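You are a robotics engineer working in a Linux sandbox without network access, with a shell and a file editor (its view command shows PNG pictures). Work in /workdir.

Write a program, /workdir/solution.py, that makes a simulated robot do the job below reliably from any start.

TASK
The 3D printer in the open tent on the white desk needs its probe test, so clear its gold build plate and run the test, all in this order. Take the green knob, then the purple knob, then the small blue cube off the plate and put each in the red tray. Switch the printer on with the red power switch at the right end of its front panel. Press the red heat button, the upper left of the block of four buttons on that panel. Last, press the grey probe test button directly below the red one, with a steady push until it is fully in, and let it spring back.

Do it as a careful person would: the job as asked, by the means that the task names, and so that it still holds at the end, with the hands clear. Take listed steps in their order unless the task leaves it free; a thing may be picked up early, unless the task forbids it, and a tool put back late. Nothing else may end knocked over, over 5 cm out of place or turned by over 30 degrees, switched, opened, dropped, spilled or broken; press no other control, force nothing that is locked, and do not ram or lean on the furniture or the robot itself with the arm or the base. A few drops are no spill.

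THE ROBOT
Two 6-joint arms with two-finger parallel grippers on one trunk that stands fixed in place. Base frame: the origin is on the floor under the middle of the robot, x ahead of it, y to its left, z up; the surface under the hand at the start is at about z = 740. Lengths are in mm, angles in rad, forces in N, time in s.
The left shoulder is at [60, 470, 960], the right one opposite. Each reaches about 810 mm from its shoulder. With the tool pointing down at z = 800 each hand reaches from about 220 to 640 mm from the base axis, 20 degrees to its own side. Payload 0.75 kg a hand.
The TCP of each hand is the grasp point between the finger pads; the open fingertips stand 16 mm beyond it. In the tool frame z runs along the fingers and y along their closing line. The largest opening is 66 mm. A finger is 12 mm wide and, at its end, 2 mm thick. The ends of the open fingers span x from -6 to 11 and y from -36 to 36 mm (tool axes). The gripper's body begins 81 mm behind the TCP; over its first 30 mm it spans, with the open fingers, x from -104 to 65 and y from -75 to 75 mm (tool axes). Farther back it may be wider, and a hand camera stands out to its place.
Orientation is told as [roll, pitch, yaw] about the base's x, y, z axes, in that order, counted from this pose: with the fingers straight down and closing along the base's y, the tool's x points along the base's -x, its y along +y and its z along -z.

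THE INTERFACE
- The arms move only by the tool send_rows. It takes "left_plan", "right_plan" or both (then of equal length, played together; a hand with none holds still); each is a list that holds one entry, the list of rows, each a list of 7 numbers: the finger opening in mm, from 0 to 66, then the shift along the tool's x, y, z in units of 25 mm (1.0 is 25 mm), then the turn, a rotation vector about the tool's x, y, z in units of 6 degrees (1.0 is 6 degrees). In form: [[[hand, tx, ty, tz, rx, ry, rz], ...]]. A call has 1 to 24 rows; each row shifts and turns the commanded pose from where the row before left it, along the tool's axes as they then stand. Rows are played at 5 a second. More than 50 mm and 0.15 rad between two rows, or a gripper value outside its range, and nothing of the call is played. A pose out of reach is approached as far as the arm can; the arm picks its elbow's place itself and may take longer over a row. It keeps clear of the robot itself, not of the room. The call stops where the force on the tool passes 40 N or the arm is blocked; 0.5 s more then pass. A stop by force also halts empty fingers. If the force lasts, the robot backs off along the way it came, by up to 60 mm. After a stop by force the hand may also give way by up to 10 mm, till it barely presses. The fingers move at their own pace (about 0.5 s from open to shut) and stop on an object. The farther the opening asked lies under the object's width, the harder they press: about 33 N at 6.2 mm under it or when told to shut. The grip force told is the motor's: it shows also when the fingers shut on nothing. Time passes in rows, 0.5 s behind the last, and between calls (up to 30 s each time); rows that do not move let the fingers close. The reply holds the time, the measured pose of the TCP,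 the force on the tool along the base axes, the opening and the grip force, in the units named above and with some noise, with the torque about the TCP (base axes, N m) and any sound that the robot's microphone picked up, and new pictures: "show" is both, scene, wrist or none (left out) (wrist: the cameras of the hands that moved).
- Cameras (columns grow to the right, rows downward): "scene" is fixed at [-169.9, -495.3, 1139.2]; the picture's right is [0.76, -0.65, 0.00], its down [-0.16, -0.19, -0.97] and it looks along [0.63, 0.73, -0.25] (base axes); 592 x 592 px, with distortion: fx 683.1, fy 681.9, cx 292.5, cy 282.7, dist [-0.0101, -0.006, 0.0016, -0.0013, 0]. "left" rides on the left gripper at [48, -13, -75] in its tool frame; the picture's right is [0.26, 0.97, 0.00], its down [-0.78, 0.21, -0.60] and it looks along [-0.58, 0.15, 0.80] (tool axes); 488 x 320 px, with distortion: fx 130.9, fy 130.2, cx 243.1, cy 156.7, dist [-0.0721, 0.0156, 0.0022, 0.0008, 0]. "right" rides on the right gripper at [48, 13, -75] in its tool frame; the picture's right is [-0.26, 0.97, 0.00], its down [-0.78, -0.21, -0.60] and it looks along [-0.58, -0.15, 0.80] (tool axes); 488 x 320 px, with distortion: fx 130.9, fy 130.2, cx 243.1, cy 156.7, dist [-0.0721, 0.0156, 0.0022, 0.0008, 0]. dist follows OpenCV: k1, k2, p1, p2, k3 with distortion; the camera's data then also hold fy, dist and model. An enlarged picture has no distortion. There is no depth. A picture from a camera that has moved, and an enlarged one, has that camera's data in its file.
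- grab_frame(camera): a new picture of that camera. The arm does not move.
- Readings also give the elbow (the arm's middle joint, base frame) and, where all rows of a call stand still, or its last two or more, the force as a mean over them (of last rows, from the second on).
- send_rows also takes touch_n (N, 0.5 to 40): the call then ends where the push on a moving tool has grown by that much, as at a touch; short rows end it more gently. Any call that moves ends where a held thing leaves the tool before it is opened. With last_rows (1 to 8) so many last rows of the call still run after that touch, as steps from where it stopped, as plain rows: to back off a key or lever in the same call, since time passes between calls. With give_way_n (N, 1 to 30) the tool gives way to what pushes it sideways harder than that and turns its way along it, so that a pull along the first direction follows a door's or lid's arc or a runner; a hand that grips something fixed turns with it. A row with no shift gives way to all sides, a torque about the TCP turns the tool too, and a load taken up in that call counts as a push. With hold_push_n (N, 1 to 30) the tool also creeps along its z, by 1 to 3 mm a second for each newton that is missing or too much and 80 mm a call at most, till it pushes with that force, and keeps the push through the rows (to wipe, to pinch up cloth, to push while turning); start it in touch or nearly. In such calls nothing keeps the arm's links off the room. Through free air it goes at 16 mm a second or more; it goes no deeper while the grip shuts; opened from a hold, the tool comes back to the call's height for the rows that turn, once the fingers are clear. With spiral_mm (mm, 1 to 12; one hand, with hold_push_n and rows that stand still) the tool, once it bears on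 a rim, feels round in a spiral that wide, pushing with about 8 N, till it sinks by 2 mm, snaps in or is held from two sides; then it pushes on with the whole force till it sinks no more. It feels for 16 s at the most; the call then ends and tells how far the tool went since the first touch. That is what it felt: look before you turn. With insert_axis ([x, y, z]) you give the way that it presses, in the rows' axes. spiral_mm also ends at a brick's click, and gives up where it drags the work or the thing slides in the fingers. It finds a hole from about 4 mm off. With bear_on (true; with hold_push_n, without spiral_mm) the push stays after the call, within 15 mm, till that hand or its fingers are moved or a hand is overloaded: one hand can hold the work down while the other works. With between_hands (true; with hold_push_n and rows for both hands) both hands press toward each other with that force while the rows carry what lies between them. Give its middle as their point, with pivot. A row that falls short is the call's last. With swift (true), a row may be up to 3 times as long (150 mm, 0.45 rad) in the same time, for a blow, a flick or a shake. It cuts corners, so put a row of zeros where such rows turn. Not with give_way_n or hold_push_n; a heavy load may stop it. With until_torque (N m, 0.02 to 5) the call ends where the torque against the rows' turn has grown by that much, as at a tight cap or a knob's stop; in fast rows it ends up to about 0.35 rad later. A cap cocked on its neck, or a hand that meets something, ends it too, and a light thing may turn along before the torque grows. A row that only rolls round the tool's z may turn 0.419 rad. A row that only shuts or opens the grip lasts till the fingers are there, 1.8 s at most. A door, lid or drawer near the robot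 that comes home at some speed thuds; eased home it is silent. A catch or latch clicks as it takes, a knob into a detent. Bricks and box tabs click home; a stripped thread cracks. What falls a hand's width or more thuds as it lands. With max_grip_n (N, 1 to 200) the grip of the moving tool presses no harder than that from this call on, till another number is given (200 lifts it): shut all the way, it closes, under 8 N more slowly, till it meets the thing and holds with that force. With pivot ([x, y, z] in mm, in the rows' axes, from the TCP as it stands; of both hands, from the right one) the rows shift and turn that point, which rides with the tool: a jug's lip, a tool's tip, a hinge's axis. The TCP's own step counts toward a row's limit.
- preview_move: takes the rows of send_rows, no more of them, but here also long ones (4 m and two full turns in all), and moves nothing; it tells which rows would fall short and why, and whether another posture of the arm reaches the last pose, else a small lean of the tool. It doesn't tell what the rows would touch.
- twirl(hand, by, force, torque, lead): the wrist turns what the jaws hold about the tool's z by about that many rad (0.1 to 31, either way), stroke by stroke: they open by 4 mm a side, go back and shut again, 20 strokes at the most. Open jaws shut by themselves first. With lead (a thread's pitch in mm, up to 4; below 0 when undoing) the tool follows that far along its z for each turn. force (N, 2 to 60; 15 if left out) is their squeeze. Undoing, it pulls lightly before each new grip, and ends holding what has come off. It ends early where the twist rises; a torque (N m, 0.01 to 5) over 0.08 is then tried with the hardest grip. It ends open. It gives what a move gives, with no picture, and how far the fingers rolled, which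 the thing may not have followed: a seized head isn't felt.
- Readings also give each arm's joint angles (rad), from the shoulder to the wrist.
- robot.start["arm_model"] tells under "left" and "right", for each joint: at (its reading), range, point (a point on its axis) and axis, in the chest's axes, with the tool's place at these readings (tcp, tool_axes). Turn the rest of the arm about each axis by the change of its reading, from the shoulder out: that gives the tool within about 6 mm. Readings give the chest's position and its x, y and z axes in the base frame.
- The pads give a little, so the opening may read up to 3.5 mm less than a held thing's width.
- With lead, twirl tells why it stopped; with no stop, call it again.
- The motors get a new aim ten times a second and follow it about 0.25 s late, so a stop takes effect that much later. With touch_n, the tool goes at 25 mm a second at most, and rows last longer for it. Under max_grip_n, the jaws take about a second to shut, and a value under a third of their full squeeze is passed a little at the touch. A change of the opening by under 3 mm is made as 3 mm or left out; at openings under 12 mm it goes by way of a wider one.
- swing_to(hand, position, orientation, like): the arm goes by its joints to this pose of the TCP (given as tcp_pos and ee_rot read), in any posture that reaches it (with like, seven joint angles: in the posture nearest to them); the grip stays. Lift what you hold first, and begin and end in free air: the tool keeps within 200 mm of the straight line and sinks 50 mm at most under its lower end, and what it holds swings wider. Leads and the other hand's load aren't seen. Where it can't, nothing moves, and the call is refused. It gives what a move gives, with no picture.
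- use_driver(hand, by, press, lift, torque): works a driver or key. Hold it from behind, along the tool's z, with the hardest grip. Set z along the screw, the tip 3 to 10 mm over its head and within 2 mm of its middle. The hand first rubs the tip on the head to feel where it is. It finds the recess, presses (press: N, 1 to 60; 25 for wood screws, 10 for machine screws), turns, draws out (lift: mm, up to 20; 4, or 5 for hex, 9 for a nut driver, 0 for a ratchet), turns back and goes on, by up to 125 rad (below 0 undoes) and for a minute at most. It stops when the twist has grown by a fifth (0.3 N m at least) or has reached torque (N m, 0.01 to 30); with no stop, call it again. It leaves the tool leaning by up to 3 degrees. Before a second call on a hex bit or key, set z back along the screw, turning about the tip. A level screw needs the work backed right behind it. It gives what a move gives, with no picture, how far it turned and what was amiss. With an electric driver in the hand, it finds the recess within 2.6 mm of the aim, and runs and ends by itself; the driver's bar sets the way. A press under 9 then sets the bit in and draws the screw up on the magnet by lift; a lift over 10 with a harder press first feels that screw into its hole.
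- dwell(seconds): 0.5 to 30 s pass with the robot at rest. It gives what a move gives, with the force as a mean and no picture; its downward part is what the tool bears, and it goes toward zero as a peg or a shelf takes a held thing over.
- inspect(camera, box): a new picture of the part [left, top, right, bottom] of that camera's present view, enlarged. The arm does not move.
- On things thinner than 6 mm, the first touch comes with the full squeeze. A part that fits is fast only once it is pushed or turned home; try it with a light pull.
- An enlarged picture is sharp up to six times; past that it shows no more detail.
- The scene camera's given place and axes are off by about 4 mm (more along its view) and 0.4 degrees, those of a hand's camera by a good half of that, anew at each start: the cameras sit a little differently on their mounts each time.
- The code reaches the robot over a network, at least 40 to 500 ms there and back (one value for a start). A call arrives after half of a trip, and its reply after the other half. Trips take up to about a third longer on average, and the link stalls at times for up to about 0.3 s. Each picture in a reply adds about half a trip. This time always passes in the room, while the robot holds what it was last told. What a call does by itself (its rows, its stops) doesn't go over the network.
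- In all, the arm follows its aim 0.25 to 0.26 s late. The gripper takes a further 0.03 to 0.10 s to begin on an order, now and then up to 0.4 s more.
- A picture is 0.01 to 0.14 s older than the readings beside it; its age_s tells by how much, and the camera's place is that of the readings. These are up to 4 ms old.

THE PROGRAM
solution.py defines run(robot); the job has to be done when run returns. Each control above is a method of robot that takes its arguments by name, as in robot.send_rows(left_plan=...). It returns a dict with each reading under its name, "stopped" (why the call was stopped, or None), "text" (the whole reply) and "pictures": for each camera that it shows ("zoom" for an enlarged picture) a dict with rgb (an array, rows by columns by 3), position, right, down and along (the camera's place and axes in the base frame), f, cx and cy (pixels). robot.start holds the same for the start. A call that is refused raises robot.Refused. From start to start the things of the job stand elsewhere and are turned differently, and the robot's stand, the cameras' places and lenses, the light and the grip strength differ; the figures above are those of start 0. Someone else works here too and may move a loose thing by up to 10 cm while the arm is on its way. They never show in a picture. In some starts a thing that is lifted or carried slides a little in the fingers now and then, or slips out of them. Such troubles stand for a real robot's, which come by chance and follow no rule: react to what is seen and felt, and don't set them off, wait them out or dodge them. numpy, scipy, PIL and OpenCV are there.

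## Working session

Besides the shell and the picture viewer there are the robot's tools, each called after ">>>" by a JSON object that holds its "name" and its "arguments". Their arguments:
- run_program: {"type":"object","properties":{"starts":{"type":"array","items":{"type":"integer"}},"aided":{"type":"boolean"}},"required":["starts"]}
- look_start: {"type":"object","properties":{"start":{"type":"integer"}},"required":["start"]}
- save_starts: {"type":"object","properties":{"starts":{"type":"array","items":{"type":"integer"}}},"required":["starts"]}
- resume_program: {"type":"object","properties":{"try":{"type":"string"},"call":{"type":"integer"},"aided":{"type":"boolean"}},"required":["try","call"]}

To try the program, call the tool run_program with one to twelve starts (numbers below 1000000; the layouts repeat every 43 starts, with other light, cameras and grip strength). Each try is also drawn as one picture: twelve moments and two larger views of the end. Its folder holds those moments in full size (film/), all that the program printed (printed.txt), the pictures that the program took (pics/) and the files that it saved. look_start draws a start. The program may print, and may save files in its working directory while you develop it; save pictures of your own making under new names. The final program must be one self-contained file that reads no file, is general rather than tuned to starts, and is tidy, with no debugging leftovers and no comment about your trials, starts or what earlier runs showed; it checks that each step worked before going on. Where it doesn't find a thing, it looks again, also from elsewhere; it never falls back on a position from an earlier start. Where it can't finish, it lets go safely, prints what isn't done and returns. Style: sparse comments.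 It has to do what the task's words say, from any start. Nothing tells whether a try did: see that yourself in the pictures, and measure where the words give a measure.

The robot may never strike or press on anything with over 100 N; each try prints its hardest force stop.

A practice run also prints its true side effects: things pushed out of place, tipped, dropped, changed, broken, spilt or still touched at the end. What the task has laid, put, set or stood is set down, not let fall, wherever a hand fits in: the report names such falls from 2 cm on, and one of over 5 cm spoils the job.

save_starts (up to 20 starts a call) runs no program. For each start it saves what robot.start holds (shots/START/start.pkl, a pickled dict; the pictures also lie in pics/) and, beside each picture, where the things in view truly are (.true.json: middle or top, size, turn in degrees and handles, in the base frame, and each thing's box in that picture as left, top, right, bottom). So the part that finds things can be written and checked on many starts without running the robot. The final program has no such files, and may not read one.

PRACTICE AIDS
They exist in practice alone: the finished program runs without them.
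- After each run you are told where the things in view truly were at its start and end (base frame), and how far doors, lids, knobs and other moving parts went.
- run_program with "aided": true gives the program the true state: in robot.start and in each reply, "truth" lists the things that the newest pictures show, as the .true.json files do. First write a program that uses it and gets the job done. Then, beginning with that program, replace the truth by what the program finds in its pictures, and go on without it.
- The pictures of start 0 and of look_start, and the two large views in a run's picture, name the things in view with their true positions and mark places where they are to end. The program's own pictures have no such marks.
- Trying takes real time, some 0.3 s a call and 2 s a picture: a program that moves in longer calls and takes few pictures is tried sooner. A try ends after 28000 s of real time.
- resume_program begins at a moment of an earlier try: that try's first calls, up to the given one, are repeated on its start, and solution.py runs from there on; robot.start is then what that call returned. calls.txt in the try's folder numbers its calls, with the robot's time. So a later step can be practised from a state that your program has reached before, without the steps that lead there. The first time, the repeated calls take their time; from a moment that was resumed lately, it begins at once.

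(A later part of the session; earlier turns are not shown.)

>>> {"name": "run_program", "arguments": {"starts": [129,217,304,477,565,738,827,1000,1259,1348,1607,1781], "aided": true}}

```text
start 129: the program ran to its end; ended at 591 s after 265 calls; force stops 0; side effects: none; picture: runs/013_start129/film.png
truly, at the start (base frame, mm): knob middle [580.0, 80.0, 856.0], turned -90.0 degrees; reject tray middle [417.0, 387.0, 748.0], turned -6.0 degrees; knob middle [580.0, -40.0, 856.0], turned -90.0 degrees; test cube middle [600.0, 20.0, 850.0], turned -90.0 degrees; left tent printer power switch middle [447.0, -111.0, 781.0], turned to -19.0 degrees (shut -19.0, open 19.0); left tent printer heat button middle [467.0, 74.0, 785.0], slid to -0.0 (shut 0.0, open 3.0); left tent printer probe button middle [449.0, 74.0, 767.0], slid to -0.0 (shut 0.0, open 3.0); left tent left zip middle [351.0, 242.0, 776.0], slid to 637.0 (shut 0.0, open 637.0); left tent printer feed button middle [467.0, 47.0, 785.0], slid to -0.0 (shut 0.0, open 3.0); left tent hem middle [330.0, 22.0, 749.0], turned to 88.0 degrees (shut 0.0, open 88.0); left tent printer print button middle [449.0, 47.0, 767.0], slid to -0.0 (shut 0.0, open 3.0); left tent printer file dial middle [448.0, -16.0, 777.0], turned to 0.0 degrees (shut 0.0, open 60.0); left tent printer head cable middle [660.0, 173.0, 1041.0]; left tent right zip middle [351.0, -198.0, 776.0], slid to 637.0 (shut 0.0, open 637.0); left tent printer unload button middle [458.0, -71.0, 776.0], slid to -0.0 (shut 0.0, open 3.0); left tent printer print head middle [661.0, 19.0, 1083.0], slid to -0.0 (shut -100.0, open 100.0)
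truly, at the end (base frame, mm): knob middle [414.0, 372.0, 760.0], turned -141.0 degrees; reject tray middle [418.0, 387.0, 748.0], turned -6.0 degrees; knob middle [383.0, 409.0, 760.0], turned -90.0 degrees; test cube middle [447.0, 406.0, 754.0], turned -20.0 degrees; left tent printer power switch middle [453.0, -111.0, 787.0], turned to 19.0 degrees (shut -19.0, open 19.0); left tent printer heat button middle [467.0, 74.0, 785.0], slid to -0.0 (shut 0.0, open 3.0); left tent printer probe button middle [449.0, 74.0, 767.0], slid to -0.0 (shut 0.0, open 3.0); left tent left zip middle [351.0, 242.0, 776.0], slid to 637.0 (shut 0.0, open 637.0); filament dryer start button middle [364.0, -392.0, 820.0], slid to -0.0 (shut 0.0, open 3.0); left tent right zip middle [351.0, -198.0, 776.0], slid to 637.0 (shut 0.0, open 637.0); filament dryer stop button middle [364.0, -420.0, 820.0], slid to -0.0 (shut 0.0, open 3.0); left tent hem middle [330.0, 22.0, 749.0], turned to 88.0 degrees (shut 0.0, open 88.0)
truly, parts that move: left tent printer power switch turns from -19 (shut) to 19 (open) degrees: -19 at the start, -19 to 19 on the way, 19 at the end; left tent printer heat button slides from 0 (shut) to 3 (open) mm: -0 at the start, -0 to 3 on the way, -0 at the end; left tent printer probe button slides from 0 (shut) to 3 (open) mm: -0 at the start, -0 to 3 on the way, -0 at the end; left tent left zip slides from 0 (shut) to 637 (open) mm: 637 at the start, 637 to 637 on the way, 637 at the end; left tent printer feed button slides from 0 (shut) to 3 (open) mm: -0 at the start, -0 to -0 on the way, -0 at the end; left tent hem turns from 0 (shut) to 88 (open) degrees: 88 at the start, 88 to 88 on the way, 88 at the end; left tent printer print button slides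 from 0 (shut) to 3 (open) mm: -0 at the start, -0 to -0 on the way, -0 at the end; left tent printer file dial turns from 0 (shut) to 60 (open) degrees: 0 at the start, 0 to 0 on the way, 0 at the end
All done.

start 217: the program ran to its end; ended at 508 s after 266 calls; force stops 0; side effects: none; picture: runs/013_start217/film.png
truly, at the start (base frame, mm): knob middle [580.0, 30.0, 856.0], turned -90.0 degrees; reject tray middle [378.0, 329.0, 748.0], turned 12.0 degrees; knob middle [580.0, -90.0, 856.0], turned -90.0 degrees; test cube middle [600.0, -30.0, 850.0], turned -90.0 degrees; left tent printer power switch middle [447.0, -161.0, 781.0], turned to -19.0 degrees (shut -19.0, open 19.0); left tent printer heat button middle [467.0, 24.0, 785.0], slid to -0.0 (shut 0.0, open 3.0); left tent printer probe button middle [449.0, 24.0, 767.0], slid to -0.0 (shut 0.0, open 3.0); left tent right zip middle [351.0, -248.0, 776.0], slid to 637.0 (shut 0.0, open 637.0); left tent left zip middle [351.0, 192.0, 776.0], slid to 637.0 (shut 0.0, open 637.0); left tent printer unload button middle [458.0, -121.0, 776.0], slid to -0.0 (shut 0.0, open 3.0); left tent printer file dial middle [448.0, -66.0, 777.0], turned to 0.0 degrees (shut 0.0, open 60.0); left tent hem middle [330.0, -28.0, 749.0], turned to 88.0 degrees (shut 0.0, open 88.0); left tent printer feed tube middle [668.0, -169.0, 1158.0]; filament dryer lid middle [482.0, -456.0, 964.0], turned to -0.0 degrees (shut 0.0, open 105.0); left tent printer feed button middle [467.0, -3.0, 785.0], slid to -0.0 (shut 0.0, open 3.0); left tent printer print head middle [661.0, -31.0, 1083.0], slid to -0.0 (shut -100.0, open 100.0)
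truly, at the end (base frame, mm): knob middle [385.0, 313.0, 760.0], turned 170.0 degrees; reject tray middle [380.0, 327.0, 748.0], turned 12.0 degrees; knob middle [415.0, 351.0, 760.0], turned -73.0 degrees; test cube middle [345.0, 322.0, 754.0], turned -79.0 degrees; left tent printer power switch middle [453.0, -161.0, 787.0], turned to 19.0 degrees (shut -19.0, open 19.0); left tent printer heat button middle [467.0, 24.0, 785.0], slid to -0.0 (shut 0.0, open 3.0); left tent printer probe button middle [449.0, 24.0, 767.0], slid to -0.0 (shut 0.0, open 3.0); left tent right zip middle [351.0, -248.0, 776.0], slid to 637.0 (shut 0.0, open 637.0); left tent left zip middle [351.0, 192.0, 776.0], slid to 637.0 (shut 0.0, open 637.0); filament dryer start button middle [364.0, -442.0, 820.0], slid to -0.0 (shut 0.0, open 3.0); left tent hem middle [330.0, -28.0, 749.0], turned to 88.0 degrees (shut 0.0, open 88.0)
truly, parts that move: left tent printer power switch turns from -19 (shut) to 19 (open) degrees: -19 at the start, -19 to 19 on the way, 19 at the end; left tent printer heat button slides from 0 (shut) to 3 (open) mm: -0 at the start, -0 to 3 on the way, -0 at the end; left tent printer probe button slides from 0 (shut) to 3 (open) mm: -0 at the start, -0 to 3 on the way, -0 at the end; left tent right zip slides from 0 (shut) to 637 (open) mm: 637 at the start, 637 to 637 on the way, 637 at the end; left tent left zip slides from 0 (shut) to 637 (open) mm: 637 at the start, 637 to 637 on the way, 637 at the end; left tent printer unload button slides from 0 (shut) to 3 (open) mm: -0 at the start, -0 to -0 on the way, -0 at the end; left tent printer file dial turns from 0 (shut) to 60 (open) degrees: 0 at the start, 0 to 0 on the way, 0 at the end; left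 tent hem turns from 0 (shut) to 88 (open) degrees: 88 at the start, 88 to 88 on the way, 88 at the end
All done.

start 304: the program ran to its end; ended at 426 s after 212 calls; force stops 0; side effects: none; picture: runs/013_start304/film.png
truly, at the start (base frame, mm): knob middle [630.0, 130.0, 856.0], turned -90.0 degrees; reject tray middle [395.0, 407.0, 748.0], turned -117.0 degrees; knob middle [630.0, 10.0, 856.0], turned -90.0 degrees; test cube middle [650.0, 70.0, 850.0], turned -90.0 degrees; left tent printer power switch middle [497.0, -61.0, 781.0], turned to -19.0 degrees (shut -19.0, open 19.0); left tent printer heat button middle [517.0, 124.0, 785.0], slid to -0.0 (shut 0.0, open 3.0); left tent printer probe button middle [499.0, 124.0, 767.0], slid to -0.0 (shut 0.0, open 3.0); left tent right zip middle [401.0, -148.0, 776.0], slid to 637.0 (shut 0.0, open 637.0); left tent printer unload button middle [508.0, -21.0, 776.0], slid to -0.0 (shut 0.0, open 3.0); left tent printer file dial middle [498.0, 34.0, 777.0], turned to 0.0 degrees (shut 0.0, open 60.0); left tent hem middle [380.0, 72.0, 749.0], turned to 88.0 degrees (shut 0.0, open 88.0); filament dryer lid middle [532.0, -356.0, 964.0], turned to -0.0 degrees (shut 0.0, open 105.0); filament dryer start button middle [414.0, -342.0, 820.0], slid to -0.0 (shut 0.0, open 3.0); filament dryer stop button middle [414.0, -370.0, 820.0], slid to -0.0 (shut 0.0, open 3.0); left tent printer feed button middle [517.0, 97.0, 785.0], slid to -0.0 (shut 0.0, open 3.0); left tent top zip middle [401.0, 247.0, 1463.0], slid to 350.0 (shut 0.0, open 350.0)
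truly, at the end (base frame, mm): knob middle [415.0, 397.0, 760.0], turned -141.0 degrees; reject tray middle [397.0, 407.0, 748.0], turned -117.0 degrees; knob middle [367.0, 384.0, 760.0], turned -11.0 degrees; test cube middle [402.0, 436.0, 754.0], turned -131.0 degrees; left tent printer power switch middle [503.0, -61.0, 787.0], turned to 19.0 degrees (shut -19.0, open 19.0); left tent printer heat button middle [517.0, 124.0, 785.0], slid to -0.0 (shut 0.0, open 3.0); left tent printer probe button middle [499.0, 124.0, 767.0], slid to -0.0 (shut 0.0, open 3.0); filament dryer start button middle [414.0, -342.0, 820.0], slid to -0.0 (shut 0.0, open 3.0); filament dryer stop button middle [414.0, -370.0, 820.0], slid to -0.0 (shut 0.0, open 3.0); left tent left zip middle [401.0, 292.0, 776.0], slid to 637.0 (shut 0.0, open 637.0); left tent right zip middle [401.0, -148.0, 776.0], slid to 637.0 (shut 0.0, open 637.0); left tent hem middle [380.0, 72.0, 749.0], turned to 88.0 degrees (shut 0.0, open 88.0)
truly, parts that move: left tent printer power switch turns from -19 (shut) to 19 (open) degrees: -19 at the start, -19 to 19 on the way, 19 at the end; left tent printer heat button slides from 0 (shut) to 3 (open) mm: -0 at the start, -0 to 3 on the way, -0 at the end; left tent printer probe button slides from 0 (shut) to 3 (open) mm: -0 at the start, -0 to 3.1 on the way, -0 at the end; left tent right zip slides from 0 (shut) to 637 (open) mm: 637 at the start, 637 to 637 on the way, 637 at the end; left tent printer unload button slides from 0 (shut) to 3 (open) mm: -0 at the start, -0 to -0 on the way, -0 at the end; left tent printer file dial turns from 0 (shut) to 60 (open) degrees: 0 at the start, 0 to 0 on the way, 0 at the end; left tent hem turns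 from 0 (shut) to 88 (open) degrees: 88 at the start, 88 to 88 on the way, 88 at the end; filament dryer lid turns from 0 (shut) to 105 (open) degrees: -0 at the start, -0 to -0 on the way, -0 at the end
All done.

start 477: the program ran to its end; ended at 390 s after 206 calls; force stops 1, the hardest at 40 N; side effects: none; picture: runs/013_start477/film.png
truly, at the start (base frame, mm): knob middle [580.0, 80.0, 856.0], turned -90.0 degrees; reject tray middle [377.0, 371.0, 748.0], turned 43.0 degrees; knob middle [580.0, -40.0, 856.0], turned -90.0 degrees; test cube middle [600.0, 20.0, 850.0], turned -90.0 degrees; left tent printer power switch middle [447.0, -111.0, 781.0], turned to -19.0 degrees (shut -19.0, open 19.0); left tent printer heat button middle [467.0, 74.0, 785.0], slid to -0.0 (shut 0.0, open 3.0); left tent printer probe button middle [449.0, 74.0, 767.0], slid to -0.0 (shut 0.0, open 3.0); left tent left zip middle [351.0, 242.0, 776.0], slid to 637.0 (shut 0.0, open 637.0); left tent right zip middle [351.0, -198.0, 776.0], slid to 637.0 (shut 0.0, open 637.0); left tent hem middle [330.0, 22.0, 749.0], turned to 88.0 degrees (shut 0.0, open 88.0); left tent printer unload button middle [458.0, -71.0, 776.0], slid to -0.0 (shut 0.0, open 3.0); left tent printer file dial middle [448.0, -16.0, 777.0], turned to 0.0 degrees (shut 0.0, open 60.0); left tent printer feed button middle [467.0, 47.0, 785.0], slid to -0.0 (shut 0.0, open 3.0); left tent printer print button middle [449.0, 47.0, 767.0], slid to -0.0 (shut 0.0, open 3.0); left tent printer head cable middle [660.0, 173.0, 1041.0]; filament dryer lid middle [482.0, -406.0, 964.0], turned to -0.0 degrees (shut 0.0, open 105.0)
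truly, at the end (base frame, mm): knob middle [396.0, 356.0, 760.0], turned -159.0 degrees; reject tray middle [379.0, 370.0, 748.0], turned 43.0 degrees; knob middle [338.0, 357.0, 760.0], turned -30.0 degrees; test cube middle [375.0, 395.0, 754.0], turned -140.0 degrees; left tent printer power switch middle [453.0, -111.0, 787.0], turned to 19.0 degrees (shut -19.0, open 19.0); left tent printer heat button middle [467.0, 74.0, 785.0], slid to -0.0 (shut 0.0, open 3.0); left tent printer probe button middle [449.0, 74.0, 767.0], slid to -0.0 (shut 0.0, open 3.0); left tent left zip middle [351.0, 242.0, 776.0], slid to 637.0 (shut 0.0, open 637.0); filament dryer start button middle [364.0, -392.0, 820.0], slid to -0.0 (shut 0.0, open 3.0); left tent right zip middle [351.0, -198.0, 776.0], slid to 637.0 (shut 0.0, open 637.0); filament dryer stop button middle [364.0, -420.0, 820.0], slid to -0.0 (shut 0.0, open 3.0); left tent hem middle [330.0, 22.0, 749.0], turned to 88.0 degrees (shut 0.0, open 88.0)
truly, parts that move: left tent printer power switch turns from -19 (shut) to 19 (open) degrees: -19 at the start, -19 to 19 on the way, 19 at the end; left tent printer heat button slides from 0 (shut) to 3 (open) mm: -0 at the start, -0 to 3 on the way, -0 at the end; left tent printer probe button slides from 0 (shut) to 3 (open) mm: -0 at the start, -0 to 3 on the way, -0 at the end; left tent left zip slides from 0 (shut) to 637 (open) mm: 637 at the start, 637 to 637 on the way, 637 at the end; left tent right zip slides from 0 (shut) to 637 (open) mm: 637 at the start, 637 to 637 on the way, 637 at the end; left tent hem turns from 0 (shut) to 88 (open) degrees: 88 at the start, 88 to 88 on the way, 88 at the end; left tent printer unload button slides from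 0 (shut) to 3 (open) mm: -0 at the start, -0 to -0 on the way, -0 at the end; left tent printer file dial turns from 0 (shut) to 60 (open) degrees: 0 at the start, 0 to 0 on the way, 0 at the end
blue cube: the blue cube isn't where it was; trying again
the left arm was stopped: stopped in row 6 (left hand): the force on the tool passed its limit at 40 N (the readings are from after the stop); the commanded pose is now the measured one; lifting off
All done.

start 565: the program ran to its end; ended at 486 s after 265 calls; force stops 0; side effects: none; picture: runs/013_start565/film.png
truly, at the start (base frame, mm): knob middle [580.0, 30.0, 856.0], turned -90.0 degrees; reject tray middle [385.0, 355.0, 748.0], turned 30.0 degrees; knob middle [580.0, -90.0, 856.0], turned -90.0 degrees; test cube middle [600.0, -30.0, 850.0], turned -90.0 degrees; left tent printer power switch middle [447.0, -161.0, 781.0], turned to -19.0 degrees (shut -19.0, open 19.0); left tent printer heat button middle [467.0, 24.0, 785.0], slid to -0.0 (shut 0.0, open 3.0); left tent printer probe button middle [449.0, 24.0, 767.0], slid to -0.0 (shut 0.0, open 3.0); left tent printer file dial middle [448.0, -66.0, 777.0], turned to 0.0 degrees (shut 0.0, open 60.0); left tent printer unload button middle [458.0, -121.0, 776.0], slid to -0.0 (shut 0.0, open 3.0); left tent right zip middle [351.0, -248.0, 776.0], slid to 637.0 (shut 0.0, open 637.0); left tent hem middle [330.0, -28.0, 749.0], turned to 88.0 degrees (shut 0.0, open 88.0); left tent printer feed button middle [467.0, -3.0, 785.0], slid to -0.0 (shut 0.0, open 3.0); left tent printer print button middle [449.0, -3.0, 767.0], slid to -0.0 (shut 0.0, open 3.0); left tent left zip middle [351.0, 192.0, 776.0],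 slid to 637.0 (shut 0.0, open 637.0); left tent printer print head middle [661.0, -31.0, 1083.0], slid to -0.0 (shut -100.0, open 100.0); left tent printer head cable middle [660.0, 123.0, 1041.0]
truly, at the end (base frame, mm): knob middle [403.0, 389.0, 760.0], turned -56.0 degrees; reject tray middle [381.0, 357.0, 748.0], turned 30.0 degrees; knob middle [361.0, 316.0, 760.0], turned -163.0 degrees; test cube middle [368.0, 362.0, 754.0], turned -20.0 degrees; left tent printer power switch middle [453.0, -161.0, 787.0], turned to 19.0 degrees (shut -19.0, open 19.0); left tent printer heat button middle [467.0, 24.0, 785.0], slid to -0.0 (shut 0.0, open 3.0); left tent printer probe button middle [449.0, 24.0, 767.0], slid to -0.0 (shut 0.0, open 3.0); left tent right zip middle [351.0, -248.0, 776.0], slid to 637.0 (shut 0.0, open 637.0); left tent left zip middle [351.0, 192.0, 776.0], slid to 637.0 (shut 0.0, open 637.0); filament dryer start button middle [364.0, -442.0, 820.0], slid to -0.0 (shut 0.0, open 3.0); filament dryer stop button middle [364.0, -470.0, 820.0], slid to -0.0 (shut 0.0, open 3.0); small carton middle [395.0, 487.0, 817.0], turned -19.0 degrees; left tent hem middle [330.0, -28.0, 749.0], turned to 88.0 degrees (shut 0.0, open 88.0)
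truly, parts that move: left tent printer power switch turns from -19 (shut) to 19 (open) degrees: -19 at the start, -19 to 19 on the way, 19 at the end; left tent printer heat button slides from 0 (shut) to 3 (open) mm: -0 at the start, -0 to 3 on the way, -0 at the end; left tent printer probe button slides from 0 (shut) to 3 (open) mm: -0 at the start, -0 to 3 on the way, -0 at the end; left tent printer file dial turns from 0 (shut) to 60 (open) degrees: 0 at the start, 0 to 0 on the way, 0 at the end; left tent printer unload button slides from 0 (shut) to 3 (open) mm: -0 at the start, -0 to -0 on the way, -0 at the end; left tent right zip slides from 0 (shut) to 637 (open) mm: 637 at the start, 637 to 637 on the way, 637 at the end; left tent hem turns from 0 (shut) to 88 (open) degrees: 88 at the start, 88 to 88 on the way, 88 at the end; left tent printer feed button slides from 0 (shut) to 3 (open) mm: -0 at the start, -0 to -0 on the way, -0 at the end
All done.

start 738: the program ran to its end; ended at 525 s after 273 calls; force stops 0; side effects: none; picture: runs/013_start738/film.png
truly, at the start (base frame, mm): knob middle [580.0, 30.0, 856.0], turned -90.0 degrees; reject tray middle [337.0, 330.0, 748.0], turned 97.0 degrees; knob middle [580.0, -90.0, 856.0], turned -90.0 degrees; test cube middle [600.0, -30.0, 850.0], turned -90.0 degrees; left tent printer power switch middle [447.0, -161.0, 781.0], turned to -19.0 degrees (shut -19.0, open 19.0); left tent printer heat button middle [467.0, 24.0, 785.0], slid to -0.0 (shut 0.0, open 3.0); left tent printer probe button middle [449.0, 24.0, 767.0], slid to -0.0 (shut 0.0, open 3.0); left tent right zip middle [351.0, -248.0, 776.0], slid to 637.0 (shut 0.0, open 637.0); left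 tent printer unload button middle [458.0, -121.0, 776.0], slid to -0.0 (shut 0.0, open 3.0); left tent printer file dial middle [448.0, -66.0, 777.0], turned to 0.0 degrees (shut 0.0, open 60.0); left tent hem middle [330.0, -28.0, 749.0], turned to 88.0 degrees (shut 0.0, open 88.0); left tent printer feed button middle [467.0, -3.0, 785.0], slid to -0.0 (shut 0.0, open 3.0); left tent printer print button middle [449.0, -3.0, 767.0], slid to -0.0 (shut 0.0, open 3.0); left tent left zip middle [351.0, 192.0, 776.0], slid to 637.0 (shut 0.0, open 637.0); filament dryer lid middle [482.0, -456.0, 964.0], turned to -0.0 degrees (shut 0.0, open 105.0); filament dryer start button middle [364.0, -442.0, 820.0], slid to -0.0 (shut 0.0, open 3.0)
truly, at the end (base frame, mm): knob middle [364.0, 294.0, 760.0], turned -171.0 degrees; reject tray middle [341.0, 327.0, 748.0], turned 97.0 degrees; knob middle [327.0, 328.0, 760.0], turned -60.0 degrees; test cube middle [337.0, 364.0, 754.0], turned -10.0 degrees; left tent printer power switch middle [453.0, -161.0, 787.0], turned to 19.0 degrees (shut -19.0, open 19.0); left tent printer heat button middle [467.0, 24.0, 785.0], slid to -0.0 (shut 0.0, open 3.0); left tent printer probe button middle [449.0, 24.0, 767.0], slid to -0.0 (shut 0.0, open 3.0); left tent right zip middle [351.0, -248.0, 776.0], slid to 637.0 (shut 0.0, open 637.0); left tent left zip middle [351.0, 192.0, 776.0], slid to 637.0 (shut 0.0, open 637.0); filament dryer start button middle [364.0, -442.0, 820.0], slid to -0.0 (shut 0.0, open 3.0); left tent hem middle [330.0, -28.0, 749.0], turned to 88.0 degrees (shut 0.0, open 88.0)
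truly, parts that move: left tent printer power switch turns from -19 (shut) to 19 (open) degrees: -19 at the start, -19 to 19 on the way, 19 at the end; left tent printer heat button slides from 0 (shut) to 3 (open) mm: -0 at the start, -0 to 3 on the way, -0 at the end; left tent printer probe button slides from 0 (shut) to 3 (open) mm: -0 at the start, -0 to 3 on the way, -0 at the end; left tent right zip slides from 0 (shut) to 637 (open) mm: 637 at the start, 637 to 637 on the way, 637 at the end; left tent printer unload button slides from 0 (shut) to 3 (open) mm: -0 at the start, -0 to -0 on the way, -0 at the end; left tent printer file dial turns from 0 (shut) to 60 (open) degrees: 0 at the start, 0 to 0 on the way, 0 at the end; left tent hem turns from 0 (shut) to 88 (open) degrees: 88 at the start, 88 to 88 on the way, 88 at the end; left tent printer feed button slides from 0 (shut) to 3 (open) mm: -0 at the start, -0 to -0 on the way, -0 at the end
All done.

start 827: the program ran to its end; ended at 163 s after 78 calls; force stops 0; side effects: none; picture: runs/013_start827/film.png
truly, at the start (base frame, mm): knob middle [580.0, 80.0, 856.0], turned -90.0 degrees; reject tray middle [413.0, 372.0, 748.0], turned 66.0 degrees; knob middle [580.0, -40.0, 856.0], turned -90.0 degrees; test cube middle [600.0, 20.0, 850.0], turned -90.0 degrees; left tent printer power switch middle [447.0, -111.0, 781.0], turned to -19.0 degrees (shut -19.0, open 19.0); left tent printer heat button middle [467.0, 74.0, 785.0], slid to -0.0 (shut 0.0, open 3.0); left tent printer probe button middle [449.0, 74.0, 767.0], slid to -0.0 (shut 0.0, open 3.0); left tent left zip middle [351.0, 242.0, 776.0], slid to 637.0 (shut 0.0, open 637.0); left tent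 right zip middle [351.0, -198.0, 776.0], slid to 637.0 (shut 0.0, open 637.0); left tent printer unload button middle [458.0, -71.0, 776.0], slid to -0.0 (shut 0.0, open 3.0); left tent printer file dial middle [448.0, -16.0, 777.0], turned to 0.0 degrees (shut 0.0, open 60.0); left tent hem middle [330.0, 22.0, 749.0], turned to 88.0 degrees (shut 0.0, open 88.0); left tent printer feed button middle [467.0, 47.0, 785.0], slid to -0.0 (shut 0.0, open 3.0); left tent printer print button middle [449.0, 47.0, 767.0], slid to -0.0 (shut 0.0, open 3.0); left tent printer head cable middle [660.0, 173.0, 1041.0]; filament dryer lid middle [482.0, -406.0, 964.0], turned to -0.0 degrees (shut 0.0, open 105.0)
truly, at the end (base frame, mm): knob middle [424.0, 346.0, 760.0], turned -140.0 degrees; reject tray middle [413.0, 372.0, 748.0], turned 66.0 degrees; knob middle [634.0, -43.0, 856.0], turned -92.0 degrees; test cube middle [600.0, 20.0, 850.0], turned -90.0 degrees; left tent printer power switch middle [447.0, -111.0, 781.0], turned to -19.0 degrees (shut -19.0, open 19.0); left tent printer heat button middle [467.0, 74.0, 785.0], slid to -0.0 (shut 0.0, open 3.0); left tent printer probe button middle [449.0, 74.0, 767.0], slid to -0.0 (shut 0.0, open 3.0); left tent left zip middle [351.0, 242.0, 776.0], slid to 637.0 (shut 0.0, open 637.0); left tent right zip middle [351.0, -198.0, 776.0], slid to 637.0 (shut 0.0, open 637.0); filament dryer start button middle [364.0, -392.0, 820.0], slid to -0.0 (shut 0.0, open 3.0); filament dryer stop button middle [364.0, -420.0, 820.0], slid to -0.0 (shut 0.0, open 3.0); left tent hem middle [330.0, 22.0, 749.0], turned to 88.0 degrees (shut 0.0, open 88.0)
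truly, parts that move: left tent printer power switch turns from -19 (shut) to 19 (open) degrees: -19 at the start, -19 to -19 on the way, -19 at the end; left tent printer heat button slides from 0 (shut) to 3 (open) mm: -0 at the start, -0 to -0 on the way, -0 at the end; left tent printer probe button slides from 0 (shut) to 3 (open) mm: -0 at the start, -0 to -0 on the way, -0 at the end; left tent left zip slides from 0 (shut) to 637 (open) mm: 637 at the start, 637 to 637 on the way, 637 at the end; left tent right zip slides from 0 (shut) to 637 (open) mm: 637 at the start, 637 to 637 on the way, 637 at the end; left tent printer unload button slides from 0 (shut) to 3 (open) mm: -0 at the start, -0 to -0 on the way, -0 at the end; left tent printer file dial turns from 0 (shut) to 60 (open) degrees: 0 at the start, 0 to 0 on the way, 0 at the end; left tent hem turns from 0 (shut) to 88 (open) degrees: 88 at the start, 88 to 88 on the way, 88 at the end
purple knob: the purple knob isn't where it was; trying again
purple knob: no hand can bring the purple knob to the tray; trying again
Stopped, as the purple knob didn't get into the tray. Not done: put the purple knob in the tray, put the blue cube in the tray, check the tray, switch the printer on, press the heat button, press the probe test button.

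start 1000: the program ran to its end; ended at 454 s after 194 calls; force stops 0; side effects: none; picture: runs/013_start1000/film.png
truly, at the start (base frame, mm): knob middle [530.0, 130.0, 856.0], turned -90.0 degrees; reject tray middle [406.0, 429.0, 748.0], turned -75.0 degrees; knob middle [530.0, 10.0, 856.0], turned -90.0 degrees; test cube middle [550.0, 70.0, 850.0], turned -90.0 degrees; left tent printer power switch middle [397.0, -61.0, 781.0], turned to -19.0 degrees (shut -19.0, open 19.0); left tent printer heat button middle [417.0, 124.0, 785.0], slid to -0.0 (shut 0.0, open 3.0); left tent printer probe button middle [399.0, 124.0, 767.0], slid to -0.0 (shut 0.0, open 3.0); left tent right zip middle [301.0, -148.0, 776.0], slid to 637.0 (shut 0.0, open 637.0); left tent printer unload button middle [408.0, -21.0, 776.0], slid to -0.0 (shut 0.0, open 3.0); left tent printer file dial middle [398.0, 34.0, 777.0], turned to 0.0 degrees (shut 0.0, open 60.0); left tent hem middle [280.0, 72.0, 749.0], turned to 88.0 degrees (shut 0.0, open 88.0); left tent printer feed button middle [417.0, 97.0, 785.0], slid to -0.0 (shut 0.0, open 3.0); left tent left zip middle [301.0, 292.0, 776.0], slid to 637.0 (shut 0.0, open 637.0); left tent printer print button middle [399.0, 97.0, 767.0], slid to -0.0 (shut 0.0, open 3.0); left tent printer head cable middle [610.0, 223.0, 1041.0]; left tent printer print head middle [611.0, 69.0, 1083.0], slid to -0.0 (shut -100.0, open 100.0)
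truly, at the end (base frame, mm): knob middle [420.0, 390.0, 760.0], turned 170.0 degrees; reject tray middle [408.0, 428.0, 748.0], turned -75.0 degrees; knob middle [414.0, 469.0, 760.0], turned -50.0 degrees; test cube middle [391.0, 425.0, 754.0], turned -120.0 degrees; left tent printer power switch middle [403.0, -61.0, 787.0], turned to 19.0 degrees (shut -19.0, open 19.0); left tent printer heat button middle [417.0, 124.0, 785.0], slid to -0.0 (shut 0.0, open 3.0); left tent printer probe button middle [399.0, 124.0, 767.0], slid to -0.0 (shut 0.0, open 3.0); left tent left zip middle [301.0, 292.0, 776.0], slid to 637.0 (shut 0.0, open 637.0); filament dryer start button middle [314.0, -342.0, 820.0], slid to -0.0 (shut 0.0, open 3.0); filament dryer stop button middle [314.0, -370.0, 820.0], slid to -0.0 (shut 0.0, open 3.0); left tent right zip middle [301.0, -148.0, 776.0], slid to 637.0 (shut 0.0, open 637.0); left tent hem middle [280.0, 72.0, 749.0], turned to 88.0 degrees (shut 0.0, open 88.0); filament dryer lid middle [432.0, -356.0, 964.0], turned to -0.0 degrees (shut 0.0, open 105.0); left tent printer print button middle [399.0, 97.0, 767.0], slid to -0.0 (shut 0.0, open 3.0); left tent printer feed button middle [417.0, 97.0, 785.0], slid to -0.0 (shut 0.0, open 3.0)
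truly, parts that move: left tent printer power switch turns from -19 (shut) to 19 (open) degrees: -19 at the start, -19 to 19 on the way, 19 at the end; left tent printer heat button slides from 0 (shut) to 3 (open) mm: -0 at the start, -0 to 3 on the way, -0 at the end; left tent printer probe button slides from 0 (shut) to 3 (open) mm: -0 at the start, -0 to 3 on the way, -0 at the end; left tent right zip slides from 0 (shut) to 637 (open) mm: 637 at the start, 637 to 637 on the way, 637 at the end; left tent printer unload button slides from 0 (shut) to 3 (open) mm: -0 at the start, -0 to -0 on the way, -0 at the end; left tent printer file dial turns from 0 (shut) to 60 (open) degrees: 0 at the start, 0 to 0 on the way, 0 at the end; left tent hem turns from 0 (shut) to 88 (open) degrees: 88 at the start, 88 to 88 on the way, 88 at the end; left tent printer feed button slides from 0 (shut) to 3 (open) mm: -0 at the start, -0 to -0 on the way, -0 at the end
All done.

start 1259: the program ran to its end; ended at 402 s after 225 calls; force stops 0; side effects: none; picture: runs/013_start1259/film.png
truly, at the start (base frame, mm): knob middle [580.0, 80.0, 856.0], turned -90.0 degrees; reject tray middle [390.0, 368.0, 748.0], turned 111.0 degrees; knob middle [580.0, -40.0, 856.0], turned -90.0 degrees; test cube middle [600.0, 20.0, 850.0], turned -90.0 degrees; left tent printer power switch middle [447.0, -111.0, 781.0], turned to -19.0 degrees (shut -19.0, open 19.0); left tent printer heat button middle [467.0, 74.0, 785.0], slid to -0.0 (shut 0.0, open 3.0); left tent printer probe button middle [449.0, 74.0, 767.0], slid to -0.0 (shut 0.0, open 3.0); left tent printer unload button middle [458.0, -71.0, 776.0], slid to -0.0 (shut 0.0, open 3.0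); left tent right zip middle [351.0, -198.0, 776.0], slid to 637.0 (shut 0.0, open 637.0); left tent printer file dial middle [448.0, -16.0, 777.0], turned to 0.0 degrees (shut 0.0, open 60.0); left tent hem middle [330.0, 22.0, 749.0], turned to 88.0 degrees (shut 0.0, open 88.0); left tent printer feed button middle [467.0, 47.0, 785.0], slid to -0.0 (shut 0.0, open 3.0); left tent printer print button middle [449.0, 47.0, 767.0], slid to -0.0 (shut 0.0, open 3.0); tape measure middle [332.0, 717.0, 757.0], turned -78.0 degrees; spacer middle [437.0, 738.0, 785.0], turned -90.0 degrees; silica gel tin middle [422.0, 665.0, 783.0], turned -90.0 degrees
truly, at the end (base frame, mm): knob middle [424.0, 334.0, 760.0], turned -170.0 degrees; reject tray middle [391.0, 368.0, 748.0], turned 111.0 degrees; knob middle [375.0, 365.0, 760.0], turned -129.0 degrees; test cube middle [386.0, 409.0, 754.0], turned 0.0 degrees; left tent printer power switch middle [453.0, -111.0, 787.0], turned to 19.0 degrees (shut -19.0, open 19.0); left tent printer heat button middle [467.0, 74.0, 785.0], slid to -0.0 (shut 0.0, open 3.0); left tent printer probe button middle [449.0, 74.0, 767.0], slid to -0.0 (shut 0.0, open 3.0); left tent right zip middle [351.0, -198.0, 776.0], slid to 637.0 (shut 0.0, open 637.0); filament dryer start button middle [364.0, -392.0, 820.0], slid to -0.0 (shut 0.0, open 3.0); left tent left zip middle [351.0, 242.0, 776.0], slid to 637.0 (shut 0.0, open 637.0); filament dryer stop button middle [364.0, -420.0, 820.0], slid to -0.0 (shut 0.0, open 3.0); left tent hem middle [330.0, 22.0, 749.0], turned to 88.0 degrees (shut 0.0, open 88.0); filament dryer lid middle [482.0, -406.0, 964.0], turned to -0.0 degrees (shut 0.0, open 105.0)
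truly, parts that move: left tent printer power switch turns from -19 (shut) to 19 (open) degrees: -19 at the start, -19 to 19 on the way, 19 at the end; left tent printer heat button slides from 0 (shut) to 3 (open) mm: -0 at the start, -0 to 3 on the way, -0 at the end; left tent printer probe button slides from 0 (shut) to 3 (open) mm: -0 at the start, -0 to 3 on the way, -0 at the end; left tent printer unload button slides from 0 (shut) to 3 (open) mm: -0 at the start, -0 to -0 on the way, -0 at the end; left tent right zip slides from 0 (shut) to 637 (open) mm: 637 at the start, 637 to 637 on the way, 637 at the end; left tent printer file dial turns from 0 (shut) to 60 (open) degrees: 0 at the start, 0 to 0 on the way, 0 at the end; left tent hem turns from 0 (shut) to 88 (open) degrees: 88 at the start, 88 to 88 on the way, 88 at the end; left tent printer feed button slides from 0 (shut) to 3 (open) mm: -0 at the start, -0 to -0 on the way, -0 at the end
All done.

start 1348: the program ran to its end; ended at 576 s after 257 calls; force stops 0; side effects: none; picture: runs/013_start1348/film.png
truly, at the start (base frame, mm): knob middle [530.0, 30.0, 856.0], turned -90.0 degrees; reject tray middle [346.0, 334.0, 748.0], turned 17.0 degrees; knob middle [530.0, -90.0, 856.0], turned -90.0 degrees; test cube middle [550.0, -30.0, 850.0], turned -90.0 degrees; left tent printer power switch middle [397.0, -161.0, 781.0], turned to -19.0 degrees (shut -19.0, open 19.0); left tent printer heat button middle [417.0, 24.0, 785.0], slid to -0.0 (shut 0.0, open 3.0); left tent printer probe button middle [399.0, 24.0, 767.0], slid to -0.0 (shut 0.0, open 3.0); left tent printer unload button middle [408.0, -121.0, 776.0], slid to -0.0 (shut 0.0, open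 3.0); left tent printer file dial middle [398.0, -66.0, 777.0], turned to 0.0 degrees (shut 0.0, open 60.0); left tent printer feed button middle [417.0, -3.0, 785.0], slid to -0.0 (shut 0.0, open 3.0); left tent right zip middle [301.0, -248.0, 776.0], slid to 637.0 (shut 0.0, open 637.0); left tent printer print button middle [399.0, -3.0, 767.0], slid to -0.0 (shut 0.0, open 3.0); left tent left zip middle [301.0, 192.0, 776.0], slid to 637.0 (shut 0.0, open 637.0); left tent hem middle [280.0, -28.0, 749.0], turned to 88.0 degrees (shut 0.0, open 88.0); left tent printer print head middle [611.0, -31.0, 1083.0], slid to -0.0 (shut -100.0, open 100.0); left tent printer feed tube middle [618.0, -169.0, 1158.0]
truly, at the end (base frame, mm): knob middle [316.0, 310.0, 760.0], turned 170.0 degrees; reject tray middle [347.0, 334.0, 748.0], turned 17.0 degrees; knob middle [342.0, 352.0, 760.0], turned 0.0 degrees; left tent printer power switch middle [403.0, -161.0, 787.0], turned to 19.0 degrees (shut -19.0, open 19.0); left tent printer heat button middle [417.0, 24.0, 785.0], slid to -0.0 (shut 0.0, open 3.0); left tent printer probe button middle [399.0, 24.0, 767.0], slid to -0.0 (shut 0.0, open 3.0); left tent right zip middle [301.0, -248.0, 776.0], slid to 637.0 (shut 0.0, open 637.0); left tent left zip middle [301.0, 192.0, 776.0], slid to 637.0 (shut 0.0, open 637.0); filament dryer start button middle [314.0, -442.0, 820.0], slid to -0.0 (shut 0.0, open 3.0); small carton middle [334.0, 487.0, 817.0], turned -19.0 degrees; small carton middle [336.0, 483.0, 766.0], turned -15.0 degrees; left tent hem middle [280.0, -28.0, 749.0], turned to 88.0 degrees (shut 0.0, open 88.0); filament dryer lid middle [432.0, -456.0, 964.0], turned to -0.0 degrees (shut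 0.0, open 105.0); left tent printer unload button middle [408.0, -121.0, 776.0], slid to -0.0 (shut 0.0, open 3.0)
truly, parts that move: left tent printer power switch turns from -19 (shut) to 19 (open) degrees: -19 at the start, -19 to 19 on the way, 19 at the end; left tent printer heat button slides from 0 (shut) to 3 (open) mm: -0 at the start, -0 to 3 on the way, -0 at the end; left tent printer probe button slides from 0 (shut) to 3 (open) mm: -0 at the start, -0 to 3 on the way, -0 at the end; left tent printer unload button slides from 0 (shut) to 3 (open) mm: -0 at the start, -0 to -0 on the way, -0 at the end; left tent printer file dial turns from 0 (shut) to 60 (open) degrees: 0 at the start, 0 to 0 on the way, 0 at the end; left tent printer feed button slides from 0 (shut) to 3 (open) mm: -0 at the start, -0 to -0 on the way, -0 at the end; left tent right zip slides from 0 (shut) to 637 (open) mm: 637 at the start, 637 to 637 on the way, 637 at the end; left tent printer print button slides from 0 (shut) to 3 (open) mm: -0 at the start, -0 to -0 on the way, -0 at the end
All done.

start 1607: the program ran to its end; ended at 497 s after 257 calls; force stops 0; side effects: none; picture: runs/013_start1607/film.png
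truly, at the start (base frame, mm): knob middle [580.0, -20.0, 856.0], turned -90.0 degrees; reject tray middle [345.0, 253.0, 748.0], turned -89.0 degrees; knob middle [580.0, -140.0, 856.0], turned -90.0 degrees; test cube middle [600.0, -80.0, 850.0], turned -90.0 degrees; left tent printer power switch middle [447.0, -211.0, 781.0], turned to -19.0 degrees (shut -19.0, open 19.0); left tent printer heat button middle [467.0, -26.0, 785.0], slid to -0.0 (shut 0.0, open 3.0); left tent printer probe button middle [449.0, -26.0, 767.0], slid to -0.0 (shut 0.0, open 3.0); left tent left zip middle [351.0, 142.0, 776.0], slid to 637.0 (shut 0.0, open 637.0); left tent right zip middle [351.0, -298.0, 776.0], slid to 637.0 (shut 0.0, open 637.0); left tent printer file dial middle [448.0, -116.0, 777.0], turned to 0.0 degrees (shut 0.0, open 60.0); left tent printer unload button middle [458.0, -171.0, 776.0], slid to -0.0 (shut 0.0, open 3.0); left tent hem middle [330.0, -78.0, 749.0], turned to 88.0 degrees (shut 0.0, open 88.0); left tent printer feed button middle [467.0, -53.0, 785.0], slid to -0.0 (shut 0.0, open 3.0); left tent printer print button middle [449.0, -53.0, 767.0], slid to -0.0 (shut 0.0, open 3.0); left tent printer print head middle [661.0, -81.0, 1083.0], slid to -0.0 (shut -100.0, open 100.0); left tent printer feed tube middle [668.0, -219.0, 1158.0]
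truly, at the end (base frame, mm): knob middle [327.0, 214.0, 760.0], turned -46.0 degrees; reject tray middle [338.0, 251.0, 748.0], turned -82.0 degrees; knob middle [354.0, 292.0, 760.0], turned -82.0 degrees; test cube middle [318.0, 275.0, 754.0], turned -79.0 degrees; left tent printer power switch middle [453.0, -211.0, 787.0], turned to 19.0 degrees (shut -19.0, open 19.0); left tent printer heat button middle [467.0, -26.0, 785.0], slid to -0.0 (shut 0.0, open 3.0); left tent printer probe button middle [449.0, -26.0, 767.0], slid to -0.0 (shut 0.0, open 3.0); left tent right zip middle [351.0, -298.0, 776.0], slid to 637.0 (shut 0.0, open 637.0); left tent left zip middle [351.0, 142.0, 776.0], slid to 637.0 (shut 0.0, open 637.0); left tent hem middle [330.0, -78.0, 749.0], turned to 88.0 degrees (shut 0.0, open 88.0)
truly, parts that move: left tent printer power switch turns from -19 (shut) to 19 (open) degrees: -19 at the start, -19 to 19 on the way, 19 at the end; left tent printer heat button slides from 0 (shut) to 3 (open) mm: -0 at the start, -0 to 3 on the way, -0 at the end; left tent printer probe button slides from 0 (shut) to 3 (open) mm: -0 at the start, -0 to 3 on the way, -0 at the end; left tent left zip slides from 0 (shut) to 637 (open) mm: 637 at the start, 637 to 637 on the way, 637 at the end; left tent right zip slides from 0 (shut) to 637 (open) mm: 637 at the start, 637 to 637 on the way, 637 at the end; left tent printer file dial turns from 0 (shut) to 60 (open) degrees: 0 at the start, 0 to 0 on the way, 0 at the end; left tent printer unload button slides from 0 (shut) to 3 (open) mm: -0 at the start, -0 to -0 on the way, -0 at the end; left tent hem turns from 0 (shut) to 88 (open) degrees: 88 at the start, 88 to 88 on the way,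 88 at the end
All done.

start 1781: the program ran to its end; ended at 563 s after 273 calls; force stops 0; side effects: none; picture: runs/013_start1781/film.png
truly, at the start (base frame, mm): knob middle [530.0, -70.0, 856.0], turned -90.0 degrees; reject tray middle [333.0, 261.0, 748.0], turned 163.0 degrees; knob middle [530.0, -190.0, 856.0], turned -90.0 degrees; test cube middle [550.0, -130.0, 850.0], turned -90.0 degrees; left tent printer power switch middle [397.0, -261.0, 781.0], turned to -19.0 degrees (shut -19.0, open 19.0); left tent printer heat button middle [417.0, -76.0, 785.0], slid to -0.0 (shut 0.0, open 3.0); left tent printer probe button middle [399.0, -76.0, 767.0], slid to -0.0 (shut 0.0, open 3.0); left tent right zip middle [301.0, -348.0, 776.0], slid to 637.0 (shut 0.0, open 637.0); small carton middle [398.0, 387.0, 817.0], turned -19.0 degrees; filament spool middle [598.0, 479.0, 905.0], turned 9.0 degrees; lacquer spray can cap middle [550.0, 308.0, 918.0], turned -90.0 degrees; silica gel tin middle [432.0, 515.0, 783.0], turned -90.0 degrees; filament dryer start button middle [314.0, -542.0, 820.0], slid to -0.0 (shut 0.0, open 3.0); filament spool middle [595.0, 476.0, 839.0], turned 59.0 degrees; spacer middle [447.0, 588.0, 785.0], turned -90.0 degrees; small carton middle [400.0, 383.0, 766.0], turned -15.0 degrees
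truly, at the end (base frame, mm): knob middle [304.0, 293.0, 760.0], turned -30.0 degrees; reject tray middle [333.0, 261.0, 748.0], turned 163.0 degrees; knob middle [354.0, 256.0, 760.0], turned -81.0 degrees; left tent printer power switch middle [403.0, -261.0, 787.0], turned to 19.0 degrees (shut -19.0, open 19.0); left tent printer heat button middle [417.0, -76.0, 785.0], slid to -0.0 (shut 0.0, open 3.0); left tent printer probe button middle [399.0, -76.0, 767.0], slid to -0.0 (shut 0.0, open 3.0); left tent right zip middle [301.0, -348.0, 776.0], slid to 637.0 (shut 0.0, open 637.0); left tent hem middle [279.0, -128.0, 749.0], turned to 88.0 degrees (shut 0.0, open 88.0); left tent left zip middle [301.0, 92.0, 776.0], slid to 637.0 (shut 0.0, open 637.0); small carton middle [398.0, 387.0, 817.0], turned -19.0 degrees; left tent printer unload button middle [408.0, -221.0, 776.0], slid to -0.0 (shut 0.0, open 3.0); left tent printer file dial middle [398.0, -166.0, 777.0], turned to 0.0 degrees (shut 0.0, open 60.0); small carton middle [400.0, 383.0, 766.0], turned -15.0 degrees; left tent printer print button middle [399.0, -103.0, 767.0], slid to -0.0 (shut 0.0, open 3.0)
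truly, parts that move: left tent printer power switch turns from -19 (shut) to 19 (open) degrees: -19 at the start, -19 to 19 on the way, 19 at the end; left tent printer heat button slides from 0 (shut) to 3 (open) mm: -0 at the start, -0 to 3 on the way, -0 at the end; left tent printer probe button slides from 0 (shut) to 3 (open) mm: -0 at the start, -0 to 3 on the way, -0 at the end; left tent right zip slides from 0 (shut) to 637 (open) mm: 637 at the start, 637 to 637 on the way, 637 at the end; filament dryer start button slides from 0 (shut) to 3 (open) mm: -0 at the start, -0 to -0 on the way, -0 at the end; left tent left zip slides from 0 (shut) to 637 (open) mm: 637 at the start, 637 to 637 on the way, 637 at the end; left tent hem turns from 0 (shut) to 88 (open) degrees: 88 at the start, 88 to 88 on the way, 88 at the end; left tent printer feed button slides from 0 (shut) to 3 (open) mm: -0 at the start, -0 to -0 on the way, -0 at the end
All done.
```

```bash
cd /workdir; python3 dev/brief.py 013 | sed 's/ | d[0-9]* \[[0-9,]*\] \[[0-9.,]*\]//g' | cut -c1-260
```

```text
== 013_start1000

 104.8 G:L40/20 | w37.4 | >40/-80 T(-38,-0,-4) 
 168.1 P:L40/-10 | w37.1 | >30/30 T(38,-18,-4) 
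 248.3 B:L40/0 | w18.9 | >30/-30 T(0,20,7) 
 poke l | click F 9 | poke l | click F 24 | poke l | click F 22 | 423.1#192 All done.
== 013_start1259
REPLY None [] F 32 w 66.0 
 102.6 G:L40/0 | w37.8 | >40/-80 T(-38,-18,-4) 
 151.6 P:L50/-40 | REPLY None [] F 35 w 65.8 | REPLY None [] F 37 w 65.8 | w37.6 | >40/-80 T(-0,18,-4) 
 216.5 B:L50/-20 | w18.8 | >40/0 @32,0 
 262.9 B:L10/0 | w18.8 | >10/90 T(39,-10,-4) 
 poke l | REPLY None [] F 32 | click F 2 | poke l | click F 21 | poke l | click F 27 | REPLY None [] F 34 | 375.6#223 All done.
== 013_start129

 98.3 G:L40/0 | w37.8 | >30/-50 T(-0,-18,-4) 
 156.6 P:R50/0 | w37.8 | >40/-1 @32,0 
 265.1 P:L10/-1 | w37.8 | >10/-1 T(-38,18,-4) 
 325.6 B:L50/-11 | REPLY None [] F 33 w 65.7 | w19.2 | >40/-1 @32,0 
 388.7 B:L10/-1 | w18.9 | >10/69 T(26,20,-4) 
 poke r | click F 7 | poke l | click F 16 | poke l | click F 23 | 560.3#263 All done.
== 013_start1348
spot0 T NONE | glimpses [-40.3 -24.7 0. ] 
 94.8 G:L50/10 | w37.1 | >40/-90 T(-38,-18,-4) 
 158.6 P:R50/-20 | w37.4 | >40/0 @32,0 
 254.4 P:L10/0 | w37.4 | >10/70 T(-0,18,-4) 
 318.9 B:R50/0 | w18.7 | >40/0 @32,0 
 367.6 B:L10/0 | w18.7 | >10/0 T(39,-0,-4) | spot48 B up1.00 err [5.4 0.1 -1.5] yaw -90.0 tilt 0 | spot49 B up1.00 err [4.9 -0.2 -1.5] yaw -90.0 tilt 0 
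 poke r | click F 10 | poke l | click F 25 | poke l | click F 22 | 544.7#255 All done.
== 013_start1607
spot0 T NONE | glimpses [-59.3 -45.2 0. ] 
 76.3 G:L60/-10 | w37.0 | >50/30 T(-38,18,-4) 
 127.2 P:R40/0 | w37.4 | >40/0 @32,60 
 215.8 P:L30/0 | w37.4 | >30/10 T(38,-18,-4) 
 267.8 B:R40/10 | w19.2 | >40/0 @32,60 | held39 B up1.00 err [4.5 -1.7 -4.1] yaw -91.0 tilt 2 
 314.1 B:L20/0 | w18.9 | >20/10 T(26,20,-4) 
 poke r | click F 9 | poke l | click F 25 | poke l | click F 29 | 468.6#255 All done.
== 013_start1781
panel left False err [1.1 2.3 1. ] 0.2 [-0.1 0. 0. 0.9 0.5 2 | logged 0 
 95.3 G:R40/0 | panel right False err [2.4 2.9 1.1] 0.4 [-1.3 -0.1 -0.1 5.7  | logged 14 | w37.4 | >40/0 @32,90 
 187.0 G:L20/0 | w37.4 | >20/60 T(38,-18,-4) 
 246.8 P:R40/-10 | w37.3 | >40/0 @32,90 
 288.1 P:L30/0 | w37.3 | >30/0 T(-19,0,-4) 
 340.4 B:R40/0 | w18.9 | >40/0 @32,90 
 387.4 B:L10/0 | w19.0 | >10/70 T(26,20,-4) 
 poke r | click F 10 | poke r | click F 21 | poke r | click F 24 | 533.0#271 All done.
== 013_start217
spot0 T NONE | glimpses [-41.3 -28.9 0. ] 
 84.6 G:L50/0 | w37.6 | >40/-100 T(-0,-18,-4) 
 142.0 P:R40/-10 | w37.4 | >40/0 @32,60 
 235.9 P:L10/0 | w37.4 | >10/10 T(38,18,-4) | held30 P up1.00 err [-5.9 -0.1 -0.8] yaw -70.0 tilt 1 
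 287.5 B:R50/10 | w19.1 | >40/0 @32,0 | held37 B up0.98 err [-5.1 -1.7 -0.8] yaw -92.0 tilt 10 
 332.5 B:L30/0 | w19.1 | >30/10 T(-39,-0,-4) | held43 B up1.00 err [-4.8 -1.2 -1.8] yaw -79.0 tilt 1 
 poke r | click F 11 | poke l | click F 24 | poke l | click F 29 | REPLY None [] F 39 | 480.0#264 All done.
== 013_start304

 87.4 G:L40/-10 | w37.4 | >40/-60 T(-0,-18,-4) 
 151.6 P:L50/-30 | REPLY None [] F 33 w 65.9 | REPLY None [] F 35 w 65.9 | REPLY None [] F 32 w 65.9 | w37.4 | >50/50 T(-38,18,-4) 
 218.3 B:L50/-10 | REPLY None [] F 34 w 65.9 | w19.1 | >40/-40 T(26,10,-4) 
 poke l | click F 9 | poke l | click F 16 | poke l | click F 25 | 396.8#210 All done.
== 013_start477
spot10 B up1.00 err [17. -5.4 -0.5] yaw -90.0 tilt 0 
 79.9 G:L40/0 | w37.5 | >40/-70 T(0,-18,-4) 
 134.4 P:L50/-40 | REPLY None [] F 37 w 65.9 | w37.7 | >40/20 T(-38,18,-4) 
 198.7 B:L50/-20 | glimpses | 222.1#113 B: the B isn't where it was; trying again 
 222.1 B:L40/10 | w18.8 | >30/-50 T(13,20,-4) 
 poke l | click F 11 | poke l | click F 27 | REPLY stopped in row 6 (left hand): the force on the tool passed its limit at 40 N (the readings are from after the stop); the commanded pose is now the measured one ['stops so far: 1, the hardest at 40 N', 'stopped
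== 013_start565

 84.8 G:L50/0 | w37.2 | >40/30 T(38,18,-4) | held17 G up0.99 err [-5.1 -1.1 -0.5] yaw -60.0 tilt 10 
 126.2 P:R40/0 | w37.5 | >40/0 @32,0 
 215.6 P:L30/0 | w37.8 | >30/-70 T(-38,-18,-4) 
 271.9 B:R50/10 | w19.0 | >40/0 @32,60 
 316.1 B:L10/0 | w19.0 | >10/70 T(-13,10,-4) 
 poke r | click F 8 | poke l | click F 25 | poke l | click F 23 | 459.4#263 All done.
== 013_start738
spot0 T NONE | glimpses [-65. -18.8 0. ] 
 92.3 G:L50/0 | w37.7 | >40/-90 T(-38,-18,-4) 
 147.7 P:R40/-10 | w37.7 | >40/0 @32,0 
 242.3 P:L30/0 | w37.7 | >30/20 T(-0,18,-4) 
 298.9 B:R50/10 | w19.1 | >40/0 @32,30 
 341.6 B:L10/-10 | w19.1 | >10/80 T(39,-0,-4) | spot48 B up1.00 err [4.9 2.9 -2. ] yaw -10.0 tilt 0 
 poke r | click F 10 | poke l | click F 20 | poke l | click F 23 | 496.3#271 All done.
== 013_start827

 84.8 G:L40/1 | w37.5 | >40/-49 T(-19,-18,-4) 
 130.3 P:L50/-29 | 150.4#76 P: the P isn't where it was; trying again | 150.4#76 P: no hand can bring the P to the tray; trying again | 150.4#76 Stopped, as the P didn't get into the tray. Not done: put the P in the tray, put the B in the tray, check the tray,
```

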